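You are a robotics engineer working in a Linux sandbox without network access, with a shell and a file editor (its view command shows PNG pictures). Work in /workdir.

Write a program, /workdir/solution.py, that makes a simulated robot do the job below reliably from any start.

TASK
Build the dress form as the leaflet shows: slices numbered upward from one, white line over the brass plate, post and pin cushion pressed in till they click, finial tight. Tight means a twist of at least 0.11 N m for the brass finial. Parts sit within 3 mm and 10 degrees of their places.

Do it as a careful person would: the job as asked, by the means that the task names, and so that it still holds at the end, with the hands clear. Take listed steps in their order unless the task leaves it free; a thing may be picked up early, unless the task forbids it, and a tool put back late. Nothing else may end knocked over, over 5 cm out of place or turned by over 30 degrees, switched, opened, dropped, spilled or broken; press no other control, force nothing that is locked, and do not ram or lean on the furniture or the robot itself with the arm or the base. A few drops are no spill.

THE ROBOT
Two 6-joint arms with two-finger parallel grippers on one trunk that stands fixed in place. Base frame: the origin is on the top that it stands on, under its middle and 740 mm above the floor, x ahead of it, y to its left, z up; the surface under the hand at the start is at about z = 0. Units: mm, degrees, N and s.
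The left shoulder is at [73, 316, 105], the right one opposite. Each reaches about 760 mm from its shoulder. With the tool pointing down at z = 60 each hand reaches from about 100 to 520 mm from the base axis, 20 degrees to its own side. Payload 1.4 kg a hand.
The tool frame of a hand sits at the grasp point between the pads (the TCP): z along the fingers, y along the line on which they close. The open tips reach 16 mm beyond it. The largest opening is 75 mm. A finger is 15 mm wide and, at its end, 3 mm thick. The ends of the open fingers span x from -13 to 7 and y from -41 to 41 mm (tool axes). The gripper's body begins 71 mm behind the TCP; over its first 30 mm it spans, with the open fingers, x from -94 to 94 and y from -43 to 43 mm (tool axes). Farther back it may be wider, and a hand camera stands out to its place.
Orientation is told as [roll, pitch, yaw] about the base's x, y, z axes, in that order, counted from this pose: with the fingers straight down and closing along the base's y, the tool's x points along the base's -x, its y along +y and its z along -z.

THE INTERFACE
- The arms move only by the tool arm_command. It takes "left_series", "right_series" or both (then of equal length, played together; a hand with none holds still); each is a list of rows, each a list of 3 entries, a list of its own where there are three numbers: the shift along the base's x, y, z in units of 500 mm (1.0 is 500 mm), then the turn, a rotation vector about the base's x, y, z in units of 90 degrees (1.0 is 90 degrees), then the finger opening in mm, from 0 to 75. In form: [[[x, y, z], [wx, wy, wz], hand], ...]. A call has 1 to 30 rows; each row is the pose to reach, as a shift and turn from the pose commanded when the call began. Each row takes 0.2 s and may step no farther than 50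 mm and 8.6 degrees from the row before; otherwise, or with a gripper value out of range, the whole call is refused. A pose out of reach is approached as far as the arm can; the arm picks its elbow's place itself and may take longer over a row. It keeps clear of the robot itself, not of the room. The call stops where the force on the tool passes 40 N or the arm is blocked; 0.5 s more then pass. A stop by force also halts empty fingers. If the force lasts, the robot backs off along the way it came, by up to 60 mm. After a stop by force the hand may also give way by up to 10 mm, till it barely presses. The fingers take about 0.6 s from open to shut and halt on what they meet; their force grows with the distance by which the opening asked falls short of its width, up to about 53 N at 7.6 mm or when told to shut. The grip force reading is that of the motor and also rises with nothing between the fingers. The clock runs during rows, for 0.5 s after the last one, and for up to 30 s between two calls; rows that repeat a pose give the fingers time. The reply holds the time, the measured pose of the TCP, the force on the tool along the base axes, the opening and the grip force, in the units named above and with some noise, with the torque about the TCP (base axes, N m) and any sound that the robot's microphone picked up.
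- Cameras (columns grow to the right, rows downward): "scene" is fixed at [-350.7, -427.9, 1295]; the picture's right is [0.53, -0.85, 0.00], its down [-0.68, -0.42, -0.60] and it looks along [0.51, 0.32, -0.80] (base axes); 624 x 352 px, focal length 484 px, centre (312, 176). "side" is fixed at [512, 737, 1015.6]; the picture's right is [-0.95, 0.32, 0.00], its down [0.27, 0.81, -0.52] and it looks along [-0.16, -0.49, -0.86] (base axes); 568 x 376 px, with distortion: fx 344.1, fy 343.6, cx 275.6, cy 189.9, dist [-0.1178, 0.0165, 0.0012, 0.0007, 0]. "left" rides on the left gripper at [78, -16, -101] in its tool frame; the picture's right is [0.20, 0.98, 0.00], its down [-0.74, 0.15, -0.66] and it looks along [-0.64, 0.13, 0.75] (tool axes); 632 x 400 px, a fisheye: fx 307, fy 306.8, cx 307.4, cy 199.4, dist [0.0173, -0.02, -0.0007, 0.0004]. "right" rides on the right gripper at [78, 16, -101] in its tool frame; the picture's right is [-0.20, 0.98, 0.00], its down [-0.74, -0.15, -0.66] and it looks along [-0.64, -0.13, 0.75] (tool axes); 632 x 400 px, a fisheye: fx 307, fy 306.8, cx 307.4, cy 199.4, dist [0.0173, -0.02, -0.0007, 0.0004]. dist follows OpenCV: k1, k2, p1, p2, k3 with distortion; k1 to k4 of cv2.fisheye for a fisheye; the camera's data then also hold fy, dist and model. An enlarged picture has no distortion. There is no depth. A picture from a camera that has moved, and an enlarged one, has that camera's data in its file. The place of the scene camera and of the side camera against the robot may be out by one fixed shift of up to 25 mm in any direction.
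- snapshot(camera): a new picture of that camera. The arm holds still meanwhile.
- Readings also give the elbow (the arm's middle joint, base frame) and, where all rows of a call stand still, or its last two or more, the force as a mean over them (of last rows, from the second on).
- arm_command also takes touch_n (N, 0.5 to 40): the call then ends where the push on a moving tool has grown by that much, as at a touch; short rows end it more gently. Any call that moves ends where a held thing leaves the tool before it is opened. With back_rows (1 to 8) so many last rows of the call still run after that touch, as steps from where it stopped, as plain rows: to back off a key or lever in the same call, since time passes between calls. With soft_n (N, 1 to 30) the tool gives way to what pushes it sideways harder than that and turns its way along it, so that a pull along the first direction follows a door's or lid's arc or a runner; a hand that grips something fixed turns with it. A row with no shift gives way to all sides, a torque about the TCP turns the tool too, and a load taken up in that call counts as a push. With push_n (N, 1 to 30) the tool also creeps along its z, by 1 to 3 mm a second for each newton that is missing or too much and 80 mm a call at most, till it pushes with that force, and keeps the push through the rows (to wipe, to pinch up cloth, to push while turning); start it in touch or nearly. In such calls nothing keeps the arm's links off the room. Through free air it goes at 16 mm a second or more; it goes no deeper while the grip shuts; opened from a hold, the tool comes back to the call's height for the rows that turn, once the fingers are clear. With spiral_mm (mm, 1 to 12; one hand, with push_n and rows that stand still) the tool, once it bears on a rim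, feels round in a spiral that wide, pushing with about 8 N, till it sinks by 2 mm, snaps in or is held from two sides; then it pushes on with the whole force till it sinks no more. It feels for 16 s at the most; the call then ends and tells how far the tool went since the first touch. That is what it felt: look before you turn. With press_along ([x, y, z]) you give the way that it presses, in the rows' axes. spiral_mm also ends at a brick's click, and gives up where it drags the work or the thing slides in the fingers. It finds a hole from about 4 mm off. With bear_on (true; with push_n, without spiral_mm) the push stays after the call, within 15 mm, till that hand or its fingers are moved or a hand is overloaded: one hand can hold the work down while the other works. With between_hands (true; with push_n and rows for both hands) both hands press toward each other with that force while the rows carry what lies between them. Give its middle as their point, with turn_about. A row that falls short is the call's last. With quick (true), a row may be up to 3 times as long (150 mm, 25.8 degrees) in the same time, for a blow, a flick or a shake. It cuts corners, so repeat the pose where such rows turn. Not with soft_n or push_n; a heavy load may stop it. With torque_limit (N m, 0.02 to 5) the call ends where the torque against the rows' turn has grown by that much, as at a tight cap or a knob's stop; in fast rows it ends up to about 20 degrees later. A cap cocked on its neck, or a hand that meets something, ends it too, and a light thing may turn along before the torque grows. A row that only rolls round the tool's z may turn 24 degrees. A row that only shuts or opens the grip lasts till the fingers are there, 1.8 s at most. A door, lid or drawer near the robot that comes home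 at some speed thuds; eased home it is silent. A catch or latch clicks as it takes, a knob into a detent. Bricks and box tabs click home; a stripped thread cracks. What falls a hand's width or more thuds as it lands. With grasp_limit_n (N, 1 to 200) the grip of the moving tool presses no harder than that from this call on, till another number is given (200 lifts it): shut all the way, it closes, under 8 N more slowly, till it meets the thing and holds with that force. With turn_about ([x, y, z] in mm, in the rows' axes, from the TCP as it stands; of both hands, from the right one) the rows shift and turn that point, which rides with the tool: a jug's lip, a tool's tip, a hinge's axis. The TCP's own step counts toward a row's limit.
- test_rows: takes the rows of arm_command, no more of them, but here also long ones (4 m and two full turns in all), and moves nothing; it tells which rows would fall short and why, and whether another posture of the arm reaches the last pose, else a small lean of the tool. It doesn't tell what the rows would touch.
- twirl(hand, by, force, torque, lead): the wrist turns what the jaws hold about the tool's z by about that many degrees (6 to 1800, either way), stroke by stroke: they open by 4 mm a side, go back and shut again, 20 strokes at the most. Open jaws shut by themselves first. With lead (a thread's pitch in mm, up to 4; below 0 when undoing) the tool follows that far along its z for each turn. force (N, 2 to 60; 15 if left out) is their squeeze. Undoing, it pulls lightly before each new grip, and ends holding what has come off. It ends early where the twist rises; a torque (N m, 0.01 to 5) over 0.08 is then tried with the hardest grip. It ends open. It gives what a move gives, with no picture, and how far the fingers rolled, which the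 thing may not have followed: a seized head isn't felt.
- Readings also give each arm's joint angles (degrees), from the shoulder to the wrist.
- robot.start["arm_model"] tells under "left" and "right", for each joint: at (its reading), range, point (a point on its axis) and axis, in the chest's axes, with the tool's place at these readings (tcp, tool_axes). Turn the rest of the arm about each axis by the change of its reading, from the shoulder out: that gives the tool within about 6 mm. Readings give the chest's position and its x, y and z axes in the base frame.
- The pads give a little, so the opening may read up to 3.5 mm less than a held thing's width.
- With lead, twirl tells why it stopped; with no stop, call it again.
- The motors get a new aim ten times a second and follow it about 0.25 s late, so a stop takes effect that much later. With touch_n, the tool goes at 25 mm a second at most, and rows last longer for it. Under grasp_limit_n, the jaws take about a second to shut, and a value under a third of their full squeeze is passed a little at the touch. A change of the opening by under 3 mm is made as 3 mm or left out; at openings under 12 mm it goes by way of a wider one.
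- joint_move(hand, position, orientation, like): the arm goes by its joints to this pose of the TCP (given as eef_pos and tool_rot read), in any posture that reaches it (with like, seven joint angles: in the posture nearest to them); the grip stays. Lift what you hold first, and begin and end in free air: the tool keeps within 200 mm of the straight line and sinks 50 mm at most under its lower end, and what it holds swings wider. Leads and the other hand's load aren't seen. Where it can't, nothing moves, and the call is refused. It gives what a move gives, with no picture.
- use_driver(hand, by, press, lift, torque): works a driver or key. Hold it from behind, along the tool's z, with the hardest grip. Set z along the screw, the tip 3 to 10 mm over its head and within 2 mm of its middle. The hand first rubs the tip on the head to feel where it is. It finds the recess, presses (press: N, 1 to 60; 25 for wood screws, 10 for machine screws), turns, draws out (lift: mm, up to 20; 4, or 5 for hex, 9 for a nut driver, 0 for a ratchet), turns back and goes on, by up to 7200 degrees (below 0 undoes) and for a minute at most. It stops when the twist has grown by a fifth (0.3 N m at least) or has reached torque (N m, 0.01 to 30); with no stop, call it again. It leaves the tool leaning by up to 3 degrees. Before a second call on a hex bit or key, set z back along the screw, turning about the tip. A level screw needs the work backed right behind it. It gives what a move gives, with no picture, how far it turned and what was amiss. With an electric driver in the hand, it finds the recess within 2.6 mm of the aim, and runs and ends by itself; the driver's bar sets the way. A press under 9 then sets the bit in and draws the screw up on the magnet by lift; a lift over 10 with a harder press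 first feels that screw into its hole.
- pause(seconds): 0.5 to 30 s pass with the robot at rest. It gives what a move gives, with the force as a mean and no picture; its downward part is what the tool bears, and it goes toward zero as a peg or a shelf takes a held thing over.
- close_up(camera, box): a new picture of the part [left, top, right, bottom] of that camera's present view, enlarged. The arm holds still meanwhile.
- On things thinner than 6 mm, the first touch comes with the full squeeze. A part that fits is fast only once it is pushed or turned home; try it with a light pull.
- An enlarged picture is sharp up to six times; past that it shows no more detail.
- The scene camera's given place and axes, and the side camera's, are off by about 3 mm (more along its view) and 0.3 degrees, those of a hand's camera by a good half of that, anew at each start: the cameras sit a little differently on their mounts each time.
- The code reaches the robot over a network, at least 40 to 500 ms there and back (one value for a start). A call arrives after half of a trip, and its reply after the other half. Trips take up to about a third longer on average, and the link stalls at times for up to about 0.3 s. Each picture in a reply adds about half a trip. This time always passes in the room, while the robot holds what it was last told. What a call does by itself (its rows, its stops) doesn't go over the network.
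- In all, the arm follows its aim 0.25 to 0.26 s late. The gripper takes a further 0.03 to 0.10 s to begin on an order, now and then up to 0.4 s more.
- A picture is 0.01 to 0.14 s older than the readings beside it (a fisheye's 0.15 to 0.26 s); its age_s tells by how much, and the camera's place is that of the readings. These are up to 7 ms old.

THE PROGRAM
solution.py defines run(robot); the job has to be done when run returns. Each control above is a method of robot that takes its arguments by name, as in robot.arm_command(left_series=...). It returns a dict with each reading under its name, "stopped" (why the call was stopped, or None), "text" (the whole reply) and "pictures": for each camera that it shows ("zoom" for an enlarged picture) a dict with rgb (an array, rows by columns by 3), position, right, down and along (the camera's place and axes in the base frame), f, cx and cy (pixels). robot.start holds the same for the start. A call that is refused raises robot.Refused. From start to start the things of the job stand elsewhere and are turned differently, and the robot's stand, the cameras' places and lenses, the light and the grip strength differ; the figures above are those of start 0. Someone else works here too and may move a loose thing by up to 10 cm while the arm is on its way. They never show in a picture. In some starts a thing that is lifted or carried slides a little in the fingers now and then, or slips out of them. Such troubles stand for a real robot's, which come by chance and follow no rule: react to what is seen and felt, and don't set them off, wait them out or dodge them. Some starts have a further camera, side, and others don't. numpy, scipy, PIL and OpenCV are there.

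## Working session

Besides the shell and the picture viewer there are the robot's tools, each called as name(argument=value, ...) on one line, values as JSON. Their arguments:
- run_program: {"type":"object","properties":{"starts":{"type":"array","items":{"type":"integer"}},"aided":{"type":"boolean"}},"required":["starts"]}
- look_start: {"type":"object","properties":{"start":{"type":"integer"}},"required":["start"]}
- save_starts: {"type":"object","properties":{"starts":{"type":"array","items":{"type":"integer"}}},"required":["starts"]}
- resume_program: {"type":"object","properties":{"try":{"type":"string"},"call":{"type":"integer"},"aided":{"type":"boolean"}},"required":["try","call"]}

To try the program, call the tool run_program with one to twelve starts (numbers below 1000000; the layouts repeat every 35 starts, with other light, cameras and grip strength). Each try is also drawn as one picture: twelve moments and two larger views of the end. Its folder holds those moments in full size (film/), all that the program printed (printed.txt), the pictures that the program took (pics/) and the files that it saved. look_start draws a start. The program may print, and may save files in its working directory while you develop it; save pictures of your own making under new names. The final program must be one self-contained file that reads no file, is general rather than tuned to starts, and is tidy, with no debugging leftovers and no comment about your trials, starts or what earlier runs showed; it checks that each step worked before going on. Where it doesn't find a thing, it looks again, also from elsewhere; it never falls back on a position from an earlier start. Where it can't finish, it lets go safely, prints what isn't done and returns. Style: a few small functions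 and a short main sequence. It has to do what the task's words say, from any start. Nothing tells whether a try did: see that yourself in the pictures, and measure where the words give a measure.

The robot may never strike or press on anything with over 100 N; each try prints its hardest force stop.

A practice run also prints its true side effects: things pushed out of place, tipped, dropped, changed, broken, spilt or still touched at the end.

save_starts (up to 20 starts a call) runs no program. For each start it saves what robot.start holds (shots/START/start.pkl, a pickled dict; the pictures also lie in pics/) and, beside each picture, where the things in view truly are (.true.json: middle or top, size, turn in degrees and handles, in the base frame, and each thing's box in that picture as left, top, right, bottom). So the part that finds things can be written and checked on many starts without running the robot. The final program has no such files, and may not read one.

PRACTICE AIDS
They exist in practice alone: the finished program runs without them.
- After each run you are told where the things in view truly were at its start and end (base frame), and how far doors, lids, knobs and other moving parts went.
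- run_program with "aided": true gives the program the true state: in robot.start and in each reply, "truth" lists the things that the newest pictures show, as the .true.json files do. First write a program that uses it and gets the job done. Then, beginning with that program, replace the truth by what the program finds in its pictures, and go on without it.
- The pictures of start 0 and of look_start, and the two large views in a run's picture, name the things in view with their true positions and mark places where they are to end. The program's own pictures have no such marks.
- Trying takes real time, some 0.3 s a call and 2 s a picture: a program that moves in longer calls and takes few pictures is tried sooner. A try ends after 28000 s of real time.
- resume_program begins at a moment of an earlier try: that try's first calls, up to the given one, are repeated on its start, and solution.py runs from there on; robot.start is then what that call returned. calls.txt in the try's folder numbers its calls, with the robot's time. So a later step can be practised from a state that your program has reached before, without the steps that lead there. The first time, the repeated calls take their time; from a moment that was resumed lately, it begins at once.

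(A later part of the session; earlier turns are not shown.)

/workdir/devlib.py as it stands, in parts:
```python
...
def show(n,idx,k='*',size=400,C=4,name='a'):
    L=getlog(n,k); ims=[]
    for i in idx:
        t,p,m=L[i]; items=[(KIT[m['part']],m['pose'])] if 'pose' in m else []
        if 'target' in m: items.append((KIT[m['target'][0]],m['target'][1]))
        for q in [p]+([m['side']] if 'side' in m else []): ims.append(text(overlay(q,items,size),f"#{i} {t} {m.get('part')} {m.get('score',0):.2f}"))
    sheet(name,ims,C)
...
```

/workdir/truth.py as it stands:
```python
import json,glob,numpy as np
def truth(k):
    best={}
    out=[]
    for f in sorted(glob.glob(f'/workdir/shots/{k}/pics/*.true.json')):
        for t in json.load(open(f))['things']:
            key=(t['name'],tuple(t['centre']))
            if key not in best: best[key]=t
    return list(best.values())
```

run_program(starts=[0,16,2])

```text
start 0: the program ran to its end; ended at 2179 s after 1342 calls; force stops 0; side effects: none; picture: runs/032_start0/film.png
truly, at the start (base frame, mm): brass collar middle [584.0, 397.0, 5.0], turned -152.0 degrees; turned stem middle [600.0, -292.0, 15.0], turned 14.0 degrees; blue body slice middle [243.0, -68.0, 15.0], turned 54.0 degrees; pink body slice middle [332.0, 273.0, 15.0], turned -9.0 degrees; yellow body slice middle [367.0, -18.0, 15.0], turned 0.0 degrees; green body slice middle [367.0, 396.0, 15.0], turned 0.0 degrees; blue body slice middle [433.0, 593.0, 7.0], turned -63.0 degrees; pink body slice middle [508.0, -137.0, 15.0], turned 161.0 degrees; yellow body slice middle [136.0, 63.0, 7.0], turned 14.0 degrees; green body slice middle [367.0, 495.0, 15.0], turned 180.0 degrees; blue body slice middle [367.0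, -120.0, 15.0], turned 0.0 degrees; pink body slice middle [142.0, 191.0, 7.0], turned -175.0 degrees; yellow body slice middle [262.0, -210.0, 15.0], turned 180.0 degrees; green body slice middle [463.0, 122.0, 7.0], turned 22.0 degrees; linen neck middle [324.0, -270.0, 14.0], turned 30.0 degrees; neck ring middle [457.0, 344.0, 12.0], turned -170.0 degrees
truly, at the end (base frame, mm): brass collar middle [333.0, 149.0, 36.0], turned -136.0 degrees; turned stem middle [333.0, 149.0, 56.0], turned 154.0 degrees; blue body slice middle [334.0, 150.0, 77.0], turned -40.0 degrees; pink body slice middle [334.0, 150.0, 90.0], turned -39.0 degrees; yellow body slice middle [335.0, 150.0, 103.0], turned -40.0 degrees; green body slice middle [334.0, 150.0, 116.0], turned -40.0 degrees; blue body slice middle [333.0, 148.0, 129.0], turned -41.0 degrees; pink body slice middle [332.0, 147.0, 142.0], turned -40.0 degrees; yellow body slice middle [332.0, 147.0, 155.0], turned -40.0 degrees; green body slice middle [330.0, 145.0, 168.0], turned -40.0 degrees; blue body slice middle [330.0, 145.0, 180.0], turned -40.0 degrees; pink body slice middle [331.0, 146.0, 193.0], turned -40.0 degrees; yellow body slice middle [333.0, 148.0, 206.0], turned -40.0 degrees; green body slice middle [334.0, 149.0, 219.0], turned -41.0 degrees; linen neck middle [334.0, 148.0, 235.0], turned 67.0 degrees; neck ring middle [334.0, 148.0, 248.0], turned -168.0 degrees
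Trying again: the fingers missed the slice 6
Trying again: the slice 6 is not where it was
The dress form is built.

start 16: the program ran to its end; ended at 781 s after 278 calls; force stops 0; side effects: none; picture: runs/032_start16/film.png
truly, at the start (base frame, mm): brass collar middle [189.0, 510.0, 5.0], turned 22.0 degrees; turned stem middle [463.0, 149.0, 23.0], turned 113.0 degrees; blue body slice middle [148.0, 419.0, 7.0], turned 123.0 degrees; pink body slice middle [451.0, 372.0, 7.0], turned -178.0 degrees; yellow body slice middle [454.0, 489.0, 7.0], turned 167.0 degrees; green body slice middle [367.0, 696.0, 15.0], turned 0.0 degrees; blue body slice middle [37.0, 725.0, 7.0], turned 15.0 degrees; pink body slice middle [393.0, 19.0, 11.0], turned 115.0 degrees; yellow body slice middle [252.0, 191.0, 15.0], turned -85.0 degrees; green body slice middle [367.0, 795.0, 15.0], turned 180.0 degrees; blue body slice middle [367.0, 180.0, 15.0], turned 0.0 degrees; pink body slice middle [222.0, 686.0, 15.0], turned -18.0 degrees; yellow body slice middle [262.0, 90.0, 15.0], turned -180.0 degrees; green body slice middle [367.0, 610.0, 15.0], turned -165.0 degrees; linen neck middle [627.0, 137.0, 9.0], turned 121.0 degrees; neck ring middle [325.0, 897.0, 4.0], turned -165.0 degrees
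truly, at the end (base frame, mm): brass collar middle [189.0, 510.0, 5.0], turned 22.0 degrees; turned stem middle [463.0, 149.0, 23.0], turned 113.0 degrees; blue body slice middle [148.0, 419.0, 7.0], turned 123.0 degrees; pink body slice middle [451.0, 372.0, 7.0], turned -178.0 degrees; yellow body slice middle [454.0, 489.0, 7.0], turned 167.0 degrees; green body slice middle [367.0, 696.0, 15.0], turned 0.0 degrees; blue body slice middle [37.0, 725.0, 7.0], turned 15.0 degrees; pink body slice middle [393.0, 19.0, 11.0], turned 115.0 degrees; yellow body slice middle [252.0, 191.0, 15.0], turned -85.0 degrees; green body slice middle [367.0, 795.0, 15.0], turned 180.0 degrees; blue body slice middle [367.0, 180.0, 15.0], turned 0.0 degrees; pink body slice middle [222.0, 686.0, 15.0], turned -18.0 degrees; yellow body slice middle [262.0, 90.0, 15.0], turned -180.0 degrees; green body slice middle [308.0, 633.0, 15.0], turned -167.0 degrees; linen neck middle [627.0, 137.0, 9.0], turned 121.0 degrees; neck ring middle [325.0, 897.0, 4.0], turned -165.0 degrees
Trying again: the pin cushion cannot be grasped the right way
Trying again: no way to grasp the pin cushion
Trying again: no way to grasp the pin cushion
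Trying again: no way to grasp the pin cushion
Trying again: no way to grasp the pin cushion
Trying again: no way to grasp the pin cushion
Trying again: no way to grasp the pin cushion
Giving up, as it went wrong 7 times. Not mounted: pin cushion, post, collar, stem, slice 1, slice 2, slice 3, slice 4, slice 5, slice 6, slice 7, slice 8, slice 9, slice 10, slice 11, slice 12, neck, neck ring, finial

start 2: the program ran to its end; ended at 1142 s after 420 calls; force stops 2, the hardest at 67 N; side effects: none; picture: runs/032_start2/film.png
truly, at the start (base frame, mm): brass collar middle [428.0, 210.0, 5.0], turned -32.0 degrees; turned stem middle [282.0, 7.0, 23.0], turned 167.0 degrees; blue body slice middle [572.0, -140.0, 7.0], turned 120.0 degrees; pink body slice middle [190.0, 295.0, 11.0], turned -115.0 degrees; yellow body slice middle [127.0, 104.0, 7.0], turned 26.0 degrees; green body slice middle [367.0, 396.0, 15.0], turned 0.0 degrees; blue body slice middle [262.0, 489.0, 15.0], turned 0.0 degrees; pink body slice middle [407.0, -265.0, 13.0], turned -157.0 degrees; yellow body slice middle [187.0, -21.0, 11.0], turned 26.0 degrees; green body slice middle [367.0, 495.0, 15.0], turned -180.0 degrees; blue body slice middle [367.0, -120.0, 15.0], turned 0.0 degrees; pink body slice middle [192.0, 398.0, 12.0], turned 176.0 degrees; yellow body slice middle [262.0, -210.0, 15.0], turned 180.0 degrees; green body slice middle [450.0, 82.0, 7.0], turned 162.0 degrees; linen neck middle [203.0, -124.0, 14.0], turned -123.0 degrees; neck ring middle [359.0, 263.0, 12.0], turned -92.0 degrees
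truly, at the end (base frame, mm): brass collar middle [453.0, 243.0, 5.0], turned -13.0 degrees; turned stem middle [302.0, -70.0, 25.0], turned -180.0 degrees; blue body slice middle [572.0, -140.0, 7.0], turned 120.0 degrees; pink body slice middle [179.0, 353.0, 11.0], turned -43.0 degrees; yellow body slice middle [126.0, 102.0, 7.0], turned 27.0 degrees; green body slice middle [345.0, 512.0, 15.0], turned 6.0 degrees; blue body slice middle [230.0, 592.0, 15.0], turned 7.0 degrees; pink body slice middle [422.0, -302.0, 13.0], turned -161.0 degrees; yellow body slice middle [188.0, -43.0, 10.0], turned -12.0 degrees; green body slice middle [334.0, 610.0, 15.0], turned -174.0 degrees; blue body slice middle [378.0, -157.0, 15.0], turned 2.0 degrees; pink body slice middle [171.0, 461.0, 11.0], turned -105.0 degrees; yellow body slice middle [276.0, -250.0, 15.0], turned -178.0 degrees; green body slice middle [94.0, 640.0, 7.0], turned -110.0 degrees; linen neck middle [205.0, -141.0, 13.0], turned -166.0 degrees; neck ring middle [338.0, 386.0, 12.0], turned -76.0 degrees
Trying again: the post does not stand in its socket
Trying again: the left arm was stopped on its way: stopped in row 9 (left hand): the force on the tool passed its limit at 67 N (the readings are from after the stop); the commanded pose is now the measured one
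Trying again: the left arm was stopped on its way: stopped in row 4 (left hand): the force on the tool passed its limit at 44 N (the readings are from after the stop); the commanded pose is now the measured one
Trying again: the left arm was stopped on its way: stopped in row 18 (left hand): the arm was blocked (hand on something outside); the commanded pose is now the measured one
Trying again: the left arm was stopped on its way: out of reach
Trying again: the left arm was stopped on its way: out of reach
Giving up, as the base is nowhere to be seen. Not mounted: post, collar, stem, slice 1, slice 2, slice 3, slice 4, slice 5, slice 6, slice 7, slice 8, slice 9, slice 10, slice 11, slice 12, neck, neck ring, finial
```

View /workdir/runs/032_start0/film.png

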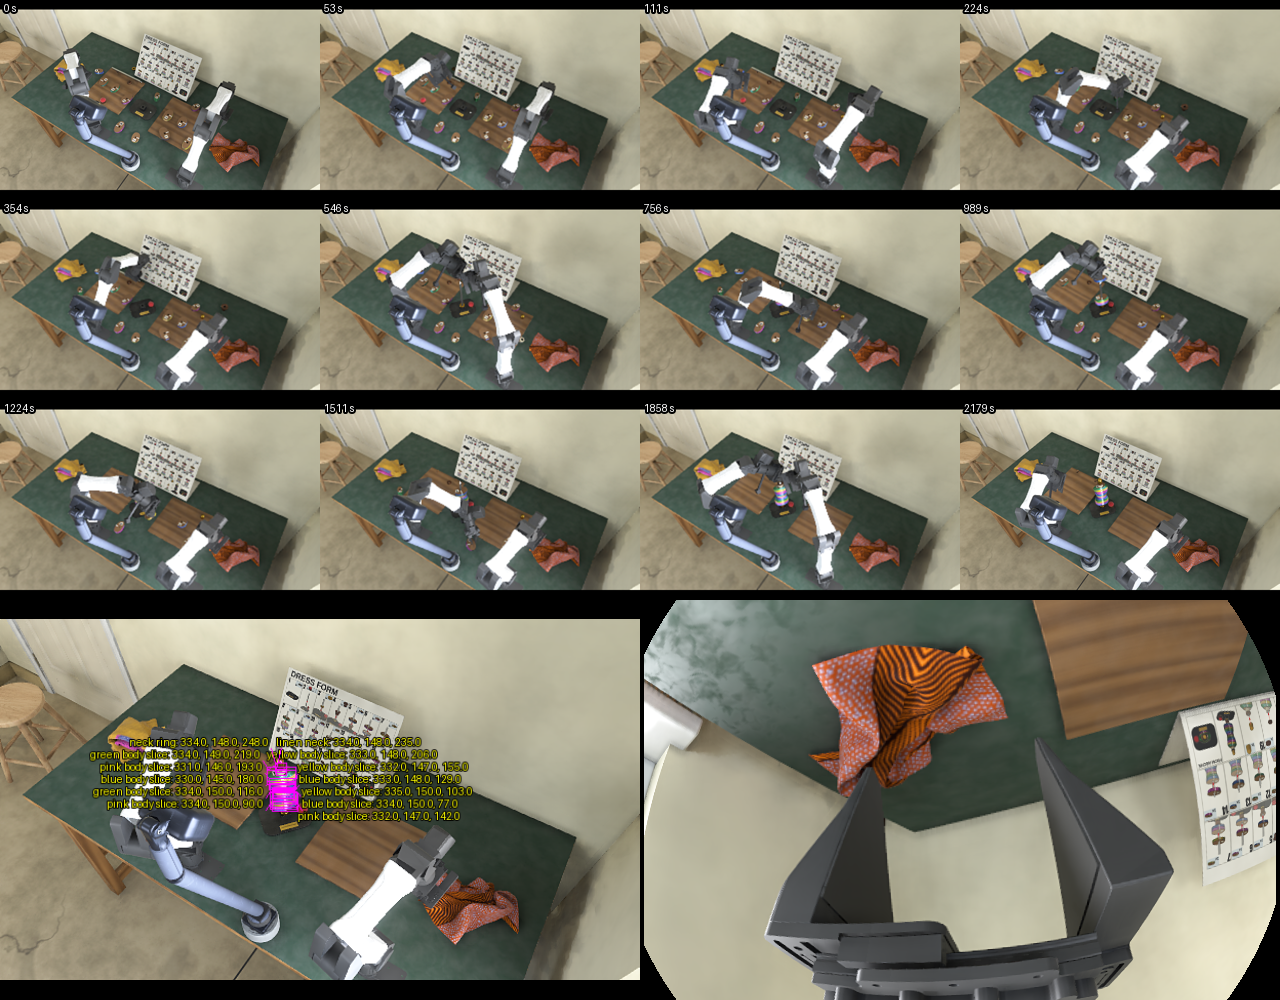

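View /workdir/runs/032_start2/film.png

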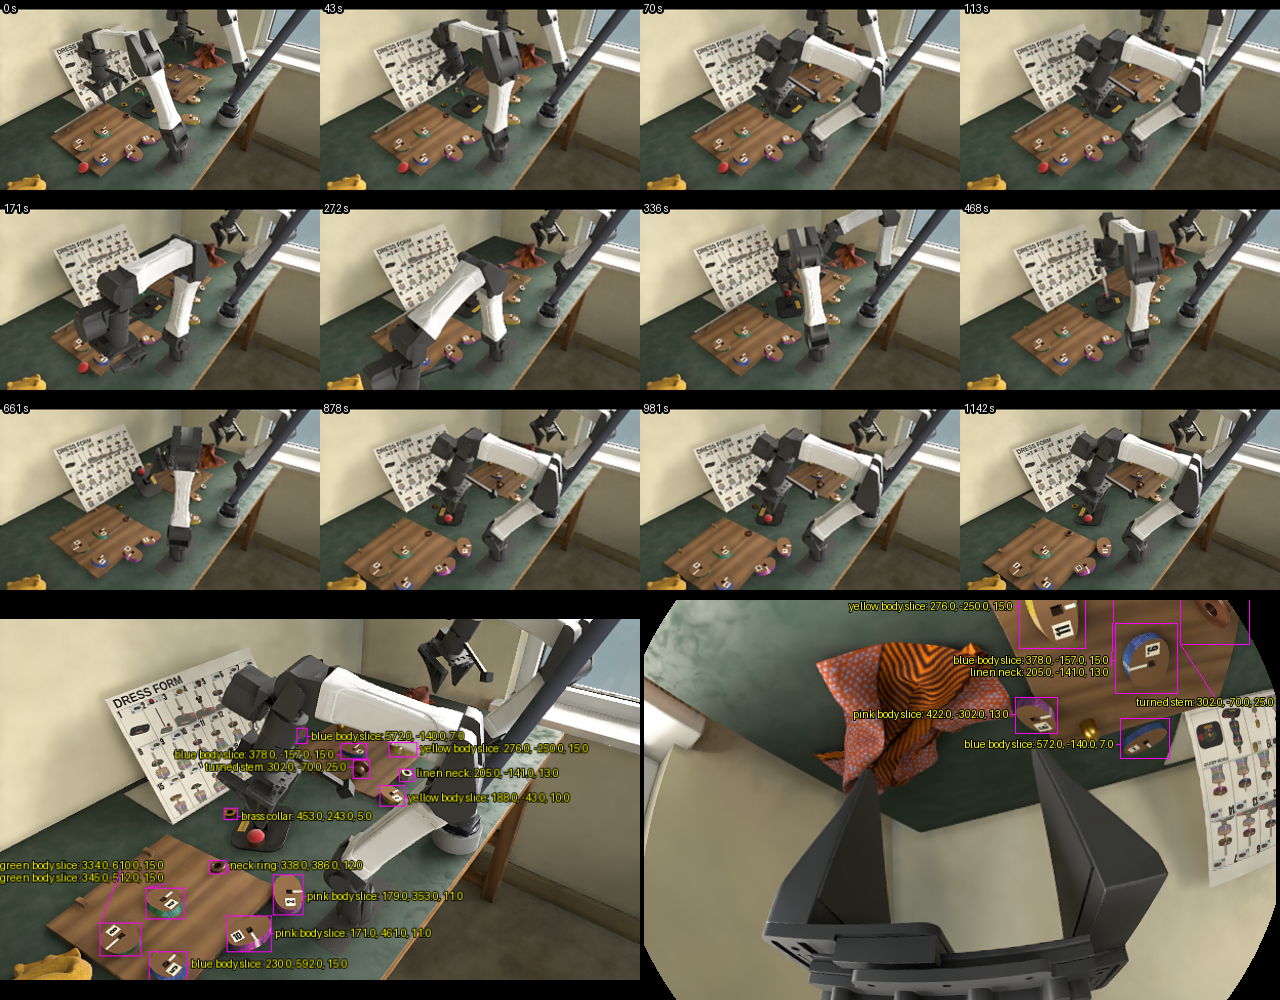

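```bash
cd /workdir && cat tr.sh && grep -n "" runs/032_start2/trace.txt | cut -c1-220 | sed -n '1,200p' | tail -130
```

```text
#!/bin/bash
# tr.sh RUN START FROM_REGEX [N] [exclude regex]
awk "/$3/{p=1} p" /workdir/runs/$1_start$2/trace.txt | grep -Ev "${5:-^sink|^press| side | around }" | sed -E 's/ +/ /g; s/\[ /[/g; s/ t=[0-9.]+//; s/ F\[[^]]*\]//; s/score //; s/array//g' | cut -c1-${W:-150} | head -${4:-40}
66:#26 side post score 0.69 at [323.3 141.3  40.9] lean 0 moved [ 0.3 -0.8 -0.2] [-0.  0.  0.]
67:#27 align post score 0.73 at [323.  141.8  41.2] lean 0 moved [-0.1 -0.3  0.2] [-0.1  0.1 -0.1] | base [323.4 141.6   9.7] 0.64
68:error left t=428.4 [315.9 147.8 171.2] F[ 0.   0.1 -0.9] gap 9.4 error=[-0.4 -0.2 -0.5] turn=[-0.1  0.1  0.3]
69:sink left t=436.5 [316.9 147.5 168.5] F[ 0.2 -0.2 -0.1] gap 9.4 depth=-5.8 lead=0.8 off=[ 0.8 -0.1] turn=[-0.1 -0.2  0.3]
70:sink left t=437.5 [315.9 147.2 165.4] F[ 0.1 -0.2 -0.1] gap 9.4 depth=-2.7 lead=1.2 off=[-0.1 -0.4] turn=[-0.1  0.   0.1]
71:sink left t=438.4 [316.1 148.7 161.6] F[ 0.7  0.8 -0.6] gap 9.4 depth=1.1 lead=0.9 off=[0.1 1.1] turn=[-0.1  0.1  0.2]
72:sink left t=439.4 [315.5 147.6 158.2] F[ 0.1  0.3 -0.6] gap 9.4 depth=4.5 lead=0.9 off=[-0.6  0.1] turn=[-0.2  0.1  0.2]
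73:sink left t=440.4 [316.3 147.9 153.8] F[ 0.  -0.2  1.3] gap 9.4 depth=8.9 lead=0.0 off=[0.2 0.4] turn=[-0.2  0.1  0.3]
74:sink left t=441.4 [316.1 147.3 149.4] F[ 0.1 -0.2 -0.4] gap 9.4 depth=13.3 lead=0.0 off=[ 0.  -0.2] turn=[-0.1  0.3  0.2]
75:sink left t=442.3 [315.9 147.5 145.8] F[-0.4  0.1 -0.8] gap 9.4 depth=16.9 lead=0.0 off=[-0.1 -0. ] turn=[-0.2  0.2  0.1]
76:sink left t=443.3 [315.8 147.7 142.9] F[-0.4  0.  -0.4] gap 9.4 depth=19.8 lead=0.6 off=[-0.2  0.2] turn=[-0.2  0.1  0.2]
77:#28 top post score 0.35 at [320.6 138.4  13.1] lean 0 moved [-2.7 -3.2  0. ] [-0.  0.  0.]
78:FAILED the post does not stand in its socket {}
79:#29 base base score 0.25 at [316.8 140.2   9.2] lean 0 moved [-6.6 -1.5  0.1] [0.  0.  0.4]
80:#30 around base score 0.00
81:!! call 219 t=473.2 [] stopped in row 9 (left hand): the force on the tool passed its limit at 67 N (the readings are from after the stop); the commanded pose is now the measured one
82:FAILED the left arm was stopped on its way: stopped in row 9 (left hand): the force on the tool passed its limit at 67 N (the readings are from after the stop); the commanded pose is now the measured one {}
83:#31 around base score 0.00
84:#32 around base score 0.00
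85:#33 around base score 0.00
86:!! call 226 t=498.0 ['heard: snap'] None
87:#34 around base score 0.00
88:found [325.  38.   0.] {}
89:!! call 229 t=504.7 [] stopped in row 4 (left hand): the force on the tool passed its limit at 44 N (the readings are from after the stop); the commanded pose is now the measured one
90:FAILED the left arm was stopped on its way: stopped in row 4 (left hand): the force on the tool passed its limit at 44 N (the readings are from after the stop); the commanded pose is now the measured one {}
91:#35 around base score 0.00
92:#36 around base score 0.00
93:#37 around base score 0.00
94:!! call 236 t=529.1 [] stopped in row 18 (left hand): the arm was blocked (hand on something outside); the commanded pose is now the measured one
95:FAILED the left arm was stopped on its way: stopped in row 18 (left hand): the arm was blocked (hand on something outside); the commanded pose is now the measured one {}
96:#38 around base score 0.00
97:#39 around base score 0.00
98:#40 around base score 0.00
99:#41 around base score 0.00
100:found [325.  38.   0.] {}
101:FAILED the left arm was stopped on its way: out of reach {}
102:#42 around base score 0.00
103:#43 around base score 0.00
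104:FAILED the left arm was stopped on its way: out of reach {}
105:#44 around base score 0.00
106:#45 around base score 0.00
107:#46 around base score 0.00
108:#47 around base score 0.00
109:found [325.  38.   0.] {}
110:#48 around base score 0.00
111:#49 around base score 0.00
112:#50 around base score 0.00
113:#51 around base score 0.00
114:found [325. 238.   0.] {}
115:#52 around base score 0.00
116:#53 around base score 0.00
117:#54 around base score 0.00
118:#55 around base score 0.00
119:found [525.  38.   0.] {}
120:#56 around base score 0.00
121:#57 around base score 0.00
122:#58 around base score 0.00
123:#59 around base score 0.00
124:found [525. 238.   0.] {}
125:#60 around base score 0.00
126:#61 around base score 0.00
127:#62 around base score 0.00
128:#63 around base score 0.00
129:found [125.  38.   0.] {}
130:#64 around base score 0.00
131:#65 around base score 0.00
132:#66 around base score 0.00
133:#67 around base score 0.00
134:found [125. 238.   0.] {}
135:#68 around base score 0.00
136:#69 around base score 0.00
137:#70 around base score 0.00
138:#71 around base score 0.00
139:found [ 325. -162.    0.] {}
140:#72 around base score 0.00
141:#73 around base score 0.00
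142:#74 around base score 0.00
143:#75 around base score 0.00
144:found [325. 438.   0.] {}
145:#76 around base score 0.00
146:#77 around base score 0.00
147:#78 around base score 0.00
148:#79 around base score 0.00
149:found [ 525. -162.    0.] {}
150:#80 around base score 0.00
151:#81 around base score 0.00
152:#82 around base score 0.00
153:#83 around base score 0.00
154:found [525. 438.   0.] {}
155:#84 around base score 0.00
156:#85 around base score 0.00
157:#86 around base score 0.00
158:#87 around base score 0.00
159:found [ 125. -162.    0.] {}
160:#88 around base score 0.00
161:#89 around base score 0.00
162:#90 around base score 0.00
163:#91 around base score 0.00
164:found [125. 438.   0.] {}
165:#92 around base score 0.00
166:#93 around base score 0.00
167:#94 around base score 0.00
168:#95 around base score 0.00
169:found [325. 638.   0.] {}
170:#96 around base score 0.00
171:#97 around base score 0.00
172:#98 around base score 0.00
173:#99 around base score 0.00
174:found [ 325. -362.    0.] {}
175:#100 around base score 0.00
176:#101 around base score 0.00
177:#102 around base score 0.00
178:#103 around base score 0.00
179:found [525. 638.   0.] {}
180:#104 around base score 0.00
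181:#105 around base score 0.00
182:#106 around base score 0.00
183:#107 around base score 0.00
184:found [ 525. -362.    0.] {}
185:#108 around base score 0.00
186:#109 around base score 0.00
187:#110 around base score 0.00
188:#111 around base score 0.00
189:found [125. 638.   0.] {}
190:#112 around base score 0.00
191:#113 around base score 0.00
192:#114 around base score 0.00
193:#115 around base score 0.00
194:found [ 125. -362.    0.] {}
195:end left t=1109.4 [206.8 340.2 191.1] F[ 0.5  0.2 -0.2] gap 75.0 calls=420
```

```bash
cd /workdir && export OMP_NUM_THREADS=1 OPENBLAS_NUM_THREADS=1 && cat devlib.py | sed -n '1,140p' | grep -n "^def \|^[A-Z]" ; sed -n '/^def show/,/^def /p' devlib.py; python3 -c "
from devlib import *
show(32,[28,29,30],k=2,size=420,C=3)
"; ls v | head -30
```

```text
6:def mk(d):
8:def load(k, redo=False):
24:def save(name,rgb):
26:def mosaic(pics,xs,ys,z):
37:def draw(model,pose,pic,size=None,crop=None):
48:def sheet(name,ims,C):
52:def text(im,s,row=0):
55:def getlog(n,k='*'):
67:KIT={p.name:p for p in kit()+[base_plate()]}
68:def overlay(pic,items,size=400):
76:def show(n,idx,k='*',size=400,C=4,name='a'):
84:def bench_for(k):
88:def mapped(k,redo=False):
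97:STARTS=(0,2,4,5,7,8,9,12,13,16,17,18)
98:def true_parts(k):
109:def searched(k):
116:def ckpt(n,k,call=None):
def show(n,idx,k='*',size=400,C=4,name='a'):
    L=getlog(n,k); ims=[]
    for i in idx:
        t,p,m=L[i]; items=[(KIT[m['part']],m['pose'])] if 'pose' in m else []
        if 'target' in m: items.append((KIT[m['target'][0]],m['target'][1]))
        for q in [p]+([m['side']] if 'side' in m else []): ims.append(text(overlay(q,items,size),f"#{i} {t} {m.get('part')} {m.get('score',0):.2f}"))
    sheet(name,ims,C)
lib.trace=lambda *a,**k: print('  ',*a,k or '')
def bench_for(k):
a.png
b.png
c.png
m0.png
m12.png
m13.png
m16.png
m17.png
m18.png
m2.png
m4.png
m5.png
m7.png
m8.png
m9.png
```

```bash
cd /workdir && cat src/e_fit.py src/f_things.py
```

```text
# ---------------------------------------------------------------- fitting known shapes to pictures
# A shape is a table of samples: point, tangent (zero on a smooth wall), the normals of the two faces
# that meet there, and 1 or -1 where the left side is known to be brighter or darker.

def edge(corners, normal=UP, other=None, bright=0, step=2.0):
    """Samples along straight lines."""
    corners, rows = np.array(corners, float), []
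    for a, b in zip(corners, corners[1:]):
        count = max(2, int(norm(b - a) / step))
        rows += [[*(a + (b - a) * (i + 0.5) / count), *unit(b - a), *normal, *(normal if other is None else other), bright]
                 for i in range(count)]
    return np.array(rows)


def patch(xs, ys, z, bright, step=1.5):
    """The rim of a rectangle that is brighter or darker than the face it lies on."""
    return edge([(xs[i], ys[j], z) for i, j in ((0, 0), (1, 0), (1, 1), (0, 1), (0, 0))], bright=bright, step=step)


def oval(z, front, back=None, side=None, power=2.0):
    """A level, counter-clockwise outline around the z axis."""
    x, y, _ = toward(np.arange(0.0, 360, 5)).T
    sizes = np.where(x > 0, front, back or front), side or front
    radius = (np.abs(x) ** power + np.abs(y) ** power) ** (-1 / power)
    return np.stack([x * radius * sizes[0], y * radius * sizes[1], 0 * x + z], 1)


def along(outline):
    return unit(np.roll(outline, -1, -2) - np.roll(outline, 1, -2))


def rim(outline, normal, other, bright=0):
    every = max(1, round(1.5 / norm(outline[1] - outline[0])))
    columns = np.broadcast_arrays(outline, along(outline), normal, other)
    return np.hstack([*columns, np.full((len(outline), 1), bright)])[::every]


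def loft(outlines):
    """Samples of the solid between outlines, given from the bottom up."""
    rings = np.array(outlines)
    walls = unit(np.cross(along(rings[:-1] + rings[1:]), rings[1:] - rings[:-1]))
    faces = [-UP, *walls, UP]
    rows = [rim(ring, below, above) for ring, below, above in zip(rings, faces, faces[1:])
            if np.mean(np.sum(below * above, -1)) < 0.8]
    for low, high, wall in zip(rings, rings[1:], walls):
        count = int(norm(high - low).mean() / 1.5) + 1
        rows += [np.hstack([low + (high - low) * (i + 0.5) / count, 0 * wall, wall, wall, 0 * wall[:, :1]])
                 for i in range(count)]
    return np.concatenate(rows)


def in_sight(shape, eye, discs):
    """The samples that show as an edge from the eye, with their tangents; discs (z, radius) may hide them."""
    points, tangents, normal, other = np.split(shape[:, :12], 4, 1)
    view = unit(eye - points)
    facing = np.maximum(np.sum(normal * view, 1), np.sum(other * view, 1))
    smooth = ~tangents.any(1)
    seen = np.where(smooth, np.abs(facing) < 0.045, facing > 0.04)
    for z, radius in discs:
        way = (z - points[:, 2]) / (view[:, 2] + 1e-9)
        seen &= (way < 0.1) | (norm((points + way[:, None] * view)[:, :2]) > radius)
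    across = unit(np.where(smooth[:, None], normal, np.cross(view, tangents)))
    return points[seen], across[seen], np.cross(across, view)[seen], shape[seen, 12]


def seen_edges(model, pose, picture):
    """Evenly spread points on the model's edges that a picture shows: points, directions across and ahead, brighter side."""
    points, across, ahead, bright = in_sight(model.shape, apply(inv(pose), picture.eye), model.discs)
    points, across, ahead = apply(pose, points), across @ pose[:3, :3].T, ahead @ pose[:3, :3].T
    pixels = picture.project(points)
    cells = np.rint(pixels / max(1, picture.focal[0] / norm(pose[:3, 3] - picture.eye)))
    keep = np.unique(cells @ [1e5, 1], return_index=True)[1]
    keep = np.sort(keep[picture.shows(pixels[keep])])
    return points[keep], across[keep], ahead[keep], bright[keep]


def edge_offsets(model, pose, picture, reach):
    """Where the picture has each edge of the model: points, directions across, offsets (mm), and clarity."""
    points, across, ahead, bright = seen_edges(model, pose, picture)
    if len(points) < 8:
        return np.zeros((0, 3)), np.zeros((0, 3)), np.zeros(0), np.zeros(0)
    at = picture.project(points)
    by_across, by_ahead = picture.project(points + np.array([across, ahead])) - at
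    scale = np.median(norm(by_across))
    step = max(reach / 10, 0.35 / scale)
    offsets = np.arange(-12, 13) * step
    line = at[:, None] + offsets[:, None] * by_across[:, None]
    image = picture.smoothed(step * scale)
    colours = np.mean([picture.colours(line + side * by_ahead[:, None], image) for side in (-0.6, 0, 0.6)], 0)
    change = colours[:, 2:] - colours[:, :-2]
    strength = np.where(bright[:, None], bright[:, None] * change.sum(2) / 1.7, norm(change)).clip(0)
    strength *= picture.shows(line[:, 1:-1]) * max(1, 1 / (step * scale))
    rows = np.arange(len(at))
    best = 1 + (np.sqrt(strength) * np.exp(-(offsets[1:-1] / (12 * step)) ** 2))[:, 1:-1].argmax(1)
    before, peak, after = (strength[rows, best + i] for i in (-1, 0, 1))
    between_steps = np.clip((after - before) / np.maximum(2 * (2 * peak - before - after), 1e-6), -1, 1)
    clarity = peak ** 2 / (peak ** 2 + 0.08 ** 2) * (peak >= np.maximum(before, after))
    return points, across, offsets[best + 1] + between_steps * step, clarity


@dataclass
class Guess:
    """A rough pose of a model. spread tells how far it may be out: shifts along and turns about the pivot's axes."""
    model: object
    pose: np.ndarray
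    pictures: list
    spread: tuple
    pivot: np.ndarray = None

    def __post_init__(self):
        self.pivot = frame(at=self.pose[:3, 3]) if self.pivot is None else self.pivot

    def centre(self, pose):
        return (pose @ inv(self.pose) @ self.pivot)[:3, 3]

    def gone(self, pose):
        return np.concatenate([self.centre(pose) - self.pivot[:3, 3], rotvec(pose @ inv(self.pose))])

    @property
    def firmness(self):
        axes = block_diag(self.pivot[:3, :3], self.pivot[:3, :3])
        return axes * np.array(self.spread, float) ** -2.0 @ axes.T


def fit_together(guesses, starts, play, reach):
    """Moves models onto their edges in the same views, each of which may be out by its play (mm).

    Returns the poses and, for each model, how well each of its edge points is met.
    """
    poses, shifts, views = list(starts), np.zeros((len(play), 3)), 6 * len(guesses)
    firmness = block_diag(*(guess.firmness for guess in guesses), np.diag(np.repeat(play, 3) ** -2.0))
    grain = min(norm(guesses[0].pivot[:3, 3] - picture.eye) / picture.focal[0] for picture in guesses[0].pictures)
    for span in np.geomspace(reach, min(reach, 1.0), 4).repeat(2):
        rows, centres = [], [guess.centre(pose) for guess, pose in zip(guesses, poses)]
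        for k, (guess, pose) in enumerate(zip(guesses, poses)):
            for i, picture in enumerate(guess.pictures):
                points, across, offsets, clarity = edge_offsets(guess.model, shifted(pose, shifts[i]), picture, span)
                slopes = np.zeros((len(points), len(firmness)))
                slopes[:, 6 * k:6 * k + 6] = np.hstack([across, np.radians(np.cross(points - centres[k], across))])
                slopes[:, views + 3 * i:views + 3 * i + 3] = across
                rows.append((slopes, offsets, clarity, np.full(len(points), k)))
        slopes, offsets, clarity, owner = map(np.concatenate, zip(*rows))
        gone = np.concatenate([guess.gone(pose) for guess, pose in zip(guesses, poses)] + [shifts.ravel()])
        step, width = np.zeros(len(firmness)), max(span / 4, grain / 2)
        for scale in (2 * width, width, width, width):
            weight = clarity / (1 + ((offsets - slopes @ step) / scale) ** 2) ** 2 / (9 * width ** 2)
            step = np.linalg.solve(slopes.T * weight @ slopes + firmness, slopes.T @ (weight * offsets) - firmness @ gone)
        poses = [shifted(turned(pose, by[3:], centre), by[:3]) for pose, centre, by in zip(poses, centres, step[:views].reshape(-1, 6))]
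        shifts += step[views:].reshape(-1, 3)
    met = clarity * np.exp(-((offsets - slopes @ step) / max(0.6, 1.2 * grain)) ** 2)
    return poses, [met[owner == k] for k in range(len(guesses))]


def share(met):
    return float(met.sum() / max(20, len(met)))


def likely_poses(guess, step):
    """The shifted poses within a guess's spread that lay most of its edges on edges of the pictures, with their merits."""
    counts = (2.2 * np.array(guess.spread[:3]) / step).astype(int)
    grid = (np.moveaxis(np.indices(2 * counts + 1), 0, -1) - counts) * step
    moves, total, seen = grid.reshape(-1, 3) @ guess.pivot[:3, :3].T, 0.0, 0
    for picture in guess.pictures:
        points, _, ahead, _ = seen_edges(guess.model, guess.pose, picture)
        every = len(points) // 150 + 1
        if len(points) > 8:
            points, ahead, seen = points[::every], ahead[::every], seen + len(points)
            at = picture.project(points)
            angle, slopes = np.radians(2 * heading(picture.project(points + ahead) - at)), picture.project(points + np.eye(3)[:, None]) - at
            lines = picture.colours(at + np.tensordot(moves, slopes, 1), picture.lines(step * np.median(norm(slopes).max(0))))
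            total = total + every * (lines[..., 0] @ np.cos(angle) + lines[..., 1] @ np.sin(angle))
    merit = np.reshape(total - 0.01 * max(seen, 1) * norm(grid / guess.spread[:3]).ravel() ** 2, grid.shape[:3])
    peaks = np.flatnonzero(merit == ndimage.maximum_filter(merit, 5))
    return [(merit.flat[i], guess, shifted(guess.pose, moves[i])) for i in peaks[np.argsort(-merit.flat[peaks])[:2]]]


@dataclass
class Fit:
    """A model's pose, the share of its edges that are met there, and the weight of that evidence."""
    pose: np.ndarray
    score: float
    weight: float


def locate(*guesses, tries=2, step=1.0):
    """The best fit of a model near any of some guesses."""
    starts, fits = sorted((start for guess in guesses for start in likely_poses(guess, step)), key=lambda start: -start[0]), []
    for _, guess, start in starts[:tries]:
        play = [0.7 if len(guess.pictures) > 1 else 0.01] * len(guess.pictures)
        (pose,), (met,) = fit_together([guess], [start], play, 2.5 * step)
        doubt = 0.005 * guess.gone(pose) @ guess.firmness @ guess.gone(pose)
        fits.append(Fit(pose, share(met), np.sum(met - 0.35 - doubt)))
    return max(fits, key=lambda fit: fit.weight)


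def locate_widely(guess, turns, spread):
    """Like locate; where the model is not plainly there, it is also sought farther off and turned about the pivot's axes."""
    fit, axes = locate(guess), guess.pivot[:3, :3]
    if fit.score > 0.75:
        return fit
    wide = [Guess(guess.model, turned(guess.pose, axes @ turn, guess.pivot[:3, 3]), guess.pictures, spread, guess.pivot) for turn in turns]
    other = locate(*wide, tries=8, step=2.0).pose
    other = locate(Guess(guess.model, other, guess.pictures, guess.spread, frame(axes, guess.centre(other))))
    return other if other.weight > 1.2 * fit.weight and other.score > fit.score + 0.04 else fit


# ---------------------------------------------------------------- the kit
# A part's origin is on its axis, in its bottom face; a slice's x runs along its white line.
# The base's origin is on the socket's axis, on top of the plate; the brass plate lies toward its -x.

SECTIONS = [(23, 27, 40), (25, 29, 42), (25, 29, 42), (24.5, 26.5, 39.5), (23, 22, 35), (21, 19, 30), (22, 19, 30.5),
            (25, 21, 33), (32, 22, 36), (30, 23, 38), (23, 23, 41), (17.5, 19, 42), (15.5, 16.5, 26)]
SLICE, HOLE, PLATE, SOCKET, POST, SHOULDER_AT, BOARD = 13.0, 5.27, 10.0, 23.0, 258.0, 243.2, 8.0
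PIN, BOARD_SIZE, LEAFLET, SWEEP = np.array([0.0, -56.0, 0.0]), np.array([300.0, 290.0]), 420, 94
NUMERALS = [  # the print on the labels, 16 x 16 dots each
    "00c001c007c007c001c001c001c001c001c001c001c001c001c001c001c000c0",
    "03c007e00ff00e700e700e70007000e001e001c00380078007000ff00ff00ff0",
    "038007e00fe00e700e7000f001e001e000e000700e700e700ef00fe007e00000",
    "01e003e003e003e007e007e006e006e00ee00ee00ef00ff00ff000e000e00060",
    "07e00fe00fe00e000e800fe00ff00e70007000700e700e700ef00fe007e00000",
    "07001f801fc039c039c038003f803f803fc039c039c039c039c01f9c1f9c0000",
    "0ff00ff00ff000f000e000e001c001c003c00380038003800780070007000700",
    "038007e00ff00e700e700ff007e007e00ff00e700e700e700ff007e007e00000",
    "06001f803fc039c039c039c039c03fc01fc00dc001c039c039c03f9c1f9c0000",
    "0c701cfc7dfc7dde1dce1dce1dce1dce1dce1dce1dce1dce1dde1dfc1cfc0000",
    "06180e383ef83ef80e380e380e380e380e380e380e380e380e380e380e380618",
    "1c783cfc7dfe7dce1dce1dce1c0e1c1c1c3c1c381c701ce01ce01dfe1dfe19fe"]


@dataclass(eq=False)
class Thing:
    name: str
    shape: np.ndarray                 # edge samples
    solid: np.ndarray                 # points on its surface
    waist: float = 0.0                # the height at which it is pinched
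    depth: float = 0.0                # how far the fingertips may reach below that
    seat: np.ndarray = None           # its place in the base's frame
    discs: list = field(default_factory=list)
    number: int = 0
    rests: tuple = (0,)               # the angles at which its axis can lean on a level floor
    tint: tuple = None                # its brightness, redness and yellowness against the boards
    pose: np.ndarray = None
    mounted: bool = False
    hints: list = field(default_factory=list)      # places where it may be while its pose is unknown
    tried: list = field(default_factory=list)      # the grasps by which it has been taken

    def lose(self, *hints):
        self.pose, self.hints = None, [hint * [1, 1, 0] for hint in hints]

    @property
    def height(self):
        return self.solid[:, 2].max()

    @property
    def points(self):
        return apply(self.pose, self.solid)

    @property
    def middle(self):
        return apply(self.pose, UP * self.height / 2)

    @property
    def radius(self):
        return norm(self.solid - UP * self.height / 2).max()


def skin(outlines):
    return np.concatenate([outline[::3] for outline in outlines])


def label_of(number):
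    """Middle and half size of a slice's label."""
    return np.array([0, -(SECTIONS[number][2] + 6) / 2, SLICE]), 7.57 if number == 12 else 9.07


def hole_and_line(front):
    line = edge([(front, 2.13, SLICE), (7.35, 2.13, SLICE), (7.35, -2.13, SLICE), (front, -2.13, SLICE)], bright=1)
    return np.concatenate([patch((-HOLE, HOLE), (-HOLE, HOLE), SLICE, -1), line])


def any_slice():
    """What all slices have in common."""
    sides = [edge([(9 * side, -20 - 4 * side, SLICE), (9 * side, -20 + 4 * side, SLICE)], bright=1, step=1) for side in (-1, 1)]
    return Thing("slice", np.concatenate([hole_and_line(20), *sides]), skin([oval(z, 23, 23, 36) for z in (0, SLICE)]))


def body_slice(number):
    outlines = [oval(z, *SECTIONS[k], power=2.3) for z, k in ((0, number - 1), (SLICE, number))]
    (_, y, _), half = label_of(number)
    marks = [hole_and_line(SECTIONS[number][0] - 0.5), patch((-half, half), (y - half, y + half), SLICE, 1)]
    return Thing(f"slice {number}", np.concatenate([loft(outlines), *marks]), skin(outlines), 7, 6.2,
                 flat(UP * (SOCKET + 39 + SLICE * (number - 1)), 180), number=number)


def turned_part(name, profile, waist, depth, seat, hole=True, **more):
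    outlines = [oval(z, radius) for radius, z in profile]
    bore = [rim(oval(profile[-1][1] - 0.8, 7.5), UP, UP, -1), rim(oval(0.8, 7.5), -UP, -UP)] if hole else []
    return Thing(name, np.concatenate([loft(outlines), *bore]), skin(outlines[::1 + len(outlines) // 8]),
                 waist, depth, frame(at=seat), **more)


def dome(radius, z, height):
    return [(radius * np.cos(a), z + height * np.sin(a)) for a in np.radians(np.arange(5, 90, 5))]


def square_loft(profile):
    """The edges of a square column whose half width and height follow a profile."""
    rows, turns = [], rot(np.arange(4)[:, None] * UP * 90)
    faces = [-UP, *(unit(np.array([z - y, 0, a - b])) for (a, y), (b, z) in zip(profile, profile[1:])), UP]
    for turn, next_turn in zip(turns, np.roll(turns, -1, 0)):
        for (a, y), (b, z), face in zip(profile, profile[1:], faces[1:]):
            rows.append(edge([turn @ (a, a, y), turn @ (b, b, z)], turn @ face, next_turn @ face, step=1.0))
        for (a, z), below, above in zip(profile, faces, faces[1:]):
            rows.append(edge([turn @ (a, -a, z), turn @ (a, a, z)], turn @ below, turn @ above, step=1.0))
    return np.concatenate(rows)


def square_post():
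    tip = loft([oval(z, radius) for radius, z in ((2.8, SHOULDER_AT + 4), (2.8, POST - 1.6), (1.8, POST))])
    bar = square_loft([(3.7, 0), (5, 1.3), (5, SHOULDER_AT), (3.1, SHOULDER_AT + 2.9)])
    near_an_end = np.abs(bar[:, 2] - SHOULDER_AT / 2) > SHOULDER_AT / 2 - 14
    shape = [bar[near_an_end | (bar[:, 2] % 6 < 1)], tip[tip[:, 2] > SHOULDER_AT + 4]]
    solid = np.concatenate([filled(box((-5, 5), (-5, 5), (0, SHOULDER_AT)), 11), [UP * POST]])
    return Thing("post", np.concatenate(shape), solid, 125, seat=frame(), rests=(90,))


def base_plate():
    corners = [(35, 55), (-35, 55), (-35, -55), (35, -55)]
    outline = np.concatenate([(x, y, 0) + 25 * toward(90 * k + np.arange(0.0, 91, 15)) for k, (x, y) in enumerate(corners)])
    pin = loft([oval(z, radius)[::3] + PIN for radius, z in ((3.9, 0), (3.9, 10.5), (2.9, 11.5))])
    shape = [square_loft([(15.9, 0), (15.9, SOCKET)]), patch((-5.1, 5.1), (-5.1, 5.1), SOCKET, -1, 0.8),
             patch((-50.7, -32.6), (-27.9, 27.9), 0.3, 1), pin]
    return Thing("base", np.concatenate(shape), outline, 15, 10, frame())


def tray():
    """A board on which parts lie."""
    corners = box(*np.outer(BOARD_SIZE, [-0.5, 0.5]), (0, BOARD))
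    ring = corners[[0, 1, 1, 0, 0], [0, 0, 1, 1, 0]]
    shape = [edge([a[k], b[k]], unit(np.cross(b[k] - a[k], UP)), face, step=6) for a, b in zip(ring, ring[1:]) for k, face in enumerate((-UP, UP))]
    return Thing("board", np.concatenate(shape), corners.reshape(-1, 3))


def kit():
    """The loose things, in the leaflet's order."""
    top = SOCKET + 39 + 12 * SLICE
    cushion = turned_part("pin cushion", [(18, 0), (18, 14), *dome(18.2, 14, 15.6)], 8, 7, PIN, hole=False,
                          rests=(0, 90), tint=(-0.15, 0.5, -0.28))
    cushion.shape = np.concatenate([cushion.shape, rim(oval(14, 18.1), oval(0, 1), oval(0, 1))])
    return [cushion,
            square_post(),
            turned_part("collar", [(15, 0.6), (15, 8.2), (14.2, 9)], 5, 4.2, UP * SOCKET, tint=(0.05, 0, 0.47)),
            turned_part("stem", [(13, 0), (15, 4), (15, 12), (14, 16), (11.5, 19), (22, 25), (22, 30)], 27.5, 9, UP * (SOCKET + 9),
                        discs=[(25, 21.9), (12, 14.7), (4, 14.7)], rests=(0, 72, 180), tint=(-0.25, 0.05, -0.06)),
            *map(body_slice, range(1, 13)),
            turned_part("neck", [(14, 0.8), (14, 17), (13, 18)], 10, 8, UP * top, rests=(0, 90), tint=(0.27, -0.17, -0.14)),
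            turned_part("neck ring", [(16, 0.8), (16, 6.5), (14.5, 8)], 4.5, 3.7, UP * (top + 18), tint=(-0.13, 0.05, -0.07)),
            turned_part("finial", [(12, 0), (12, 17), *dome(12, 17, 12.5)], 11, 7, UP * (top + 26), hole=False,
                        rests=(0, 90), tint=(0.05, 0.02, 0.57))]


MARKS = any_slice()
```

View /workdir/v/a.png

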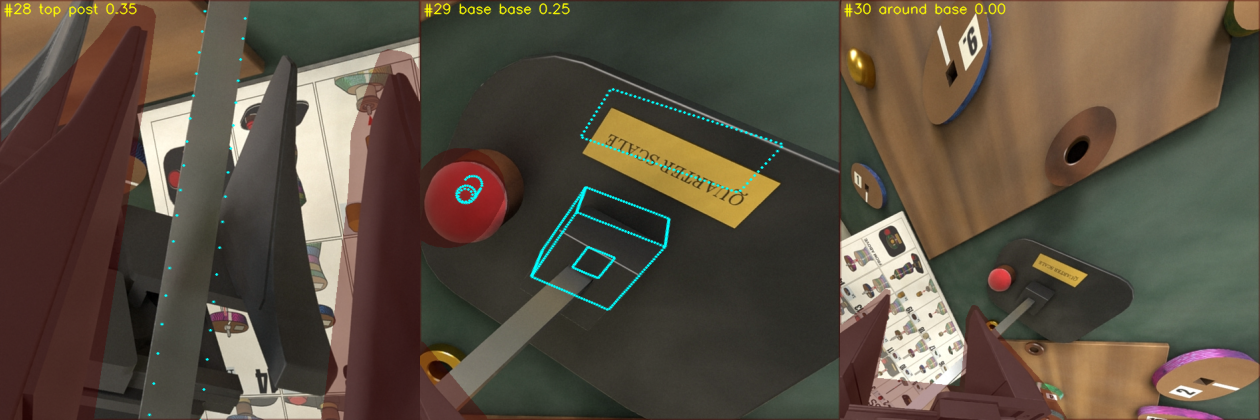

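```bash
cd /workdir && ./tr.sh 032 2 locate_all 42; grep -E " top | base base" runs/032_start0/trace.txt | cut -c1-150
```

```text
== locate_all {'part': (), 'cpu': 106}
#0 ends post 0.70 at [489.9 274.7 25.4] lean 90 moved [-1.4 -12.9 1.2] [0. -0.1 -0.2]
tip [11. 55.] {}
== checkpoint call 74 cpu=108 before after locate_all ()
== clear_way {'part': (), 'cpu': 108}
restage left [493.6 430.3 82.6] gap 75.0 part=slice 12 to=[90. 640. 0.] cost=11.7
#1 look slice 12 1.08 at [443.7 79.4 1.4] lean 0 moved [-0.1 -1. 1.3] [1.1 -0.4 -0.8]
at left [441.4 79.1 18.5] gap 49.0 off=[1.2 -0.3 0.6]
gripped left [442. 79.5 18.7] gap 34.6 want=36.5
#2 held slice 12 0.83 at [436.5 83.5 62.5] lean 0 moved [0.4 0.6 0.6] [-0. 0.2 0.1]
#3 held slice 12 0.82 at [88.1 635.1 60.3] lean 1 moved [0.6 0.5 0.3] [0.2 0.1 0. ]
put left [90.3 638. 16.9] gap 34.6 off=[-0.7 0.1 -0.2]
#4 look slice 12 1.09 at [89.7 640.8 0.9] lean 0 moved [-0.3 0.8 0.9] [0.4 0.2 -0. ]
== checkpoint call 100 cpu=117 before after clear_way ()
== turn_base {'part': (), 'cpu': 117}
#5 base base 0.80 at [319.4 138. 10.1] lean 0 moved [-1.1 -0.5 1.7] [0. 0. -0.4]
#6 base base 0.75 at [322.1 140.7 10.3] lean 0 moved [-0.4 1. 0.2] [0. -0. 0.1]
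== checkpoint call 115 cpu=119 before after turn_base ()
== mount {'part': 'pin cushion', 'cpu': 119}
fetch left [324.2 139.6 90.3] gap 49.9 part=pin cushion cost=[0.5 0.1] tilt=10.0
#7 look pin cushion 0.86 at [273.3 550.3 6.1] lean 15 moved [-1.1 0.3 0.5] [-0.9 0.2 -0. ]
at left [272.5 555. 23.1] gap 46.9 off=[-0.4 0.6 0.4]
gripped left [273.3 555.6 22.8] gap 34.2 want=36.0
#8 held pin cushion 0.78 at [270.9 550.3 64.5] lean 15 moved [0.1 1.2 -1.2] [0.7 -0.1 -0. ]
#9 held pin cushion 0.80 at [362.1 108.1 41.6] lean 0 moved [-0.2 0.6 -0.4] [0.1 0.1 -0.1]
#10 held pin cushion 0.79 at [364.6 103. 26.9] lean 0 moved [0.2 -0.4 -0.3] [0.1 0.1 0. ]
#12 align pin cushion 0.69 at [364.2 103.1 27.8] lean 1 moved [-0.5 0.1 0.9] [-0.3 -0.4 0. ] | base [323.8 141. 9.4] 0.80
error left [364.1 102.7 46. ] gap 34.2 error=[0.8 -1.2 2. ] turn=[0.5 -0.2 -0.1]
#13 held pin cushion 0.79 at [365.2 104.1 25.4] lean 1 moved [0.5 0. -0.3] [0.2 0.3 -0. ]
#15 align pin cushion 0.67 at [364.9 104.2 26. ] lean 0 moved [-0.3 0.1 0.6] [-0.2 -0.1 0. ] | base [323.8 141.3 9.1] 0.80
error left [364.8 103.6 43.9] gap 34.2 error=[-0. -0.7 0.4] turn=[-0.3 -0.1 -0.1]
!! call 158 ['heard: snap'] None
== checkpoint call 162 cpu=126 before after mount pin cushion
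== mount {'part': 'post', 'cpu': 126}
#16 ends post 0.71 at [489.5 276.4 26.8] lean 90 moved [-3.5 -241.5 1.4] [0. -0.2 -179.8]
tip [7. 22.] {}
fetch left [491.6 403. 84.1] gap 75.0 part=post cost=[1.3 0.1] tilt=65.0
#17 look post 0.73 at [492.7 520.1 26.9] lean 90 moved [1. 0.6 0.1] [0.1 0. -0.2]
at left [489.3 389.9 36.2] gap 21.8 off=[-0.8 -2. 1.2]
gripped left [489.8 389.8 36.7] gap 9.4 want=10.0
#18 held post 0.69 at [493.7 506.5 86.3] lean 90 moved [0.8 -0.1 2.2] [0.1 -0. -0.2]
#19 held post 0.63 at [324.6 144.7 57.1] lean 1 moved [0.2 -0.3 -0. ] [-0. 0. -0.]
#5 base base score 0.72 at [330.  129.8  10.2] lean 0 moved [-1.2 -0.4  1.7] [0.  0.  0.3]
#6 base base score 0.72 at [337.1 137.8  10.3] lean 0 moved [0.7 2.  0.1] [ 0. -0. -0.]
#31 top post score 0.42 at [338.9 141.9  12.7] lean 0 moved [1.6 2.2 0. ] [ 0. -0.  0.]
#121 base base score 0.81 at [338.8 138.4   8.6] lean 0 moved [ 0.9 -0.6  1. ] [ 0.  -0.1 -0. ]
#123 base base score 0.83 at [338.5 138.6   8.9] lean 0 moved [-0.2  0.2  0.3] [ 0.  -0.1  0. ]
```

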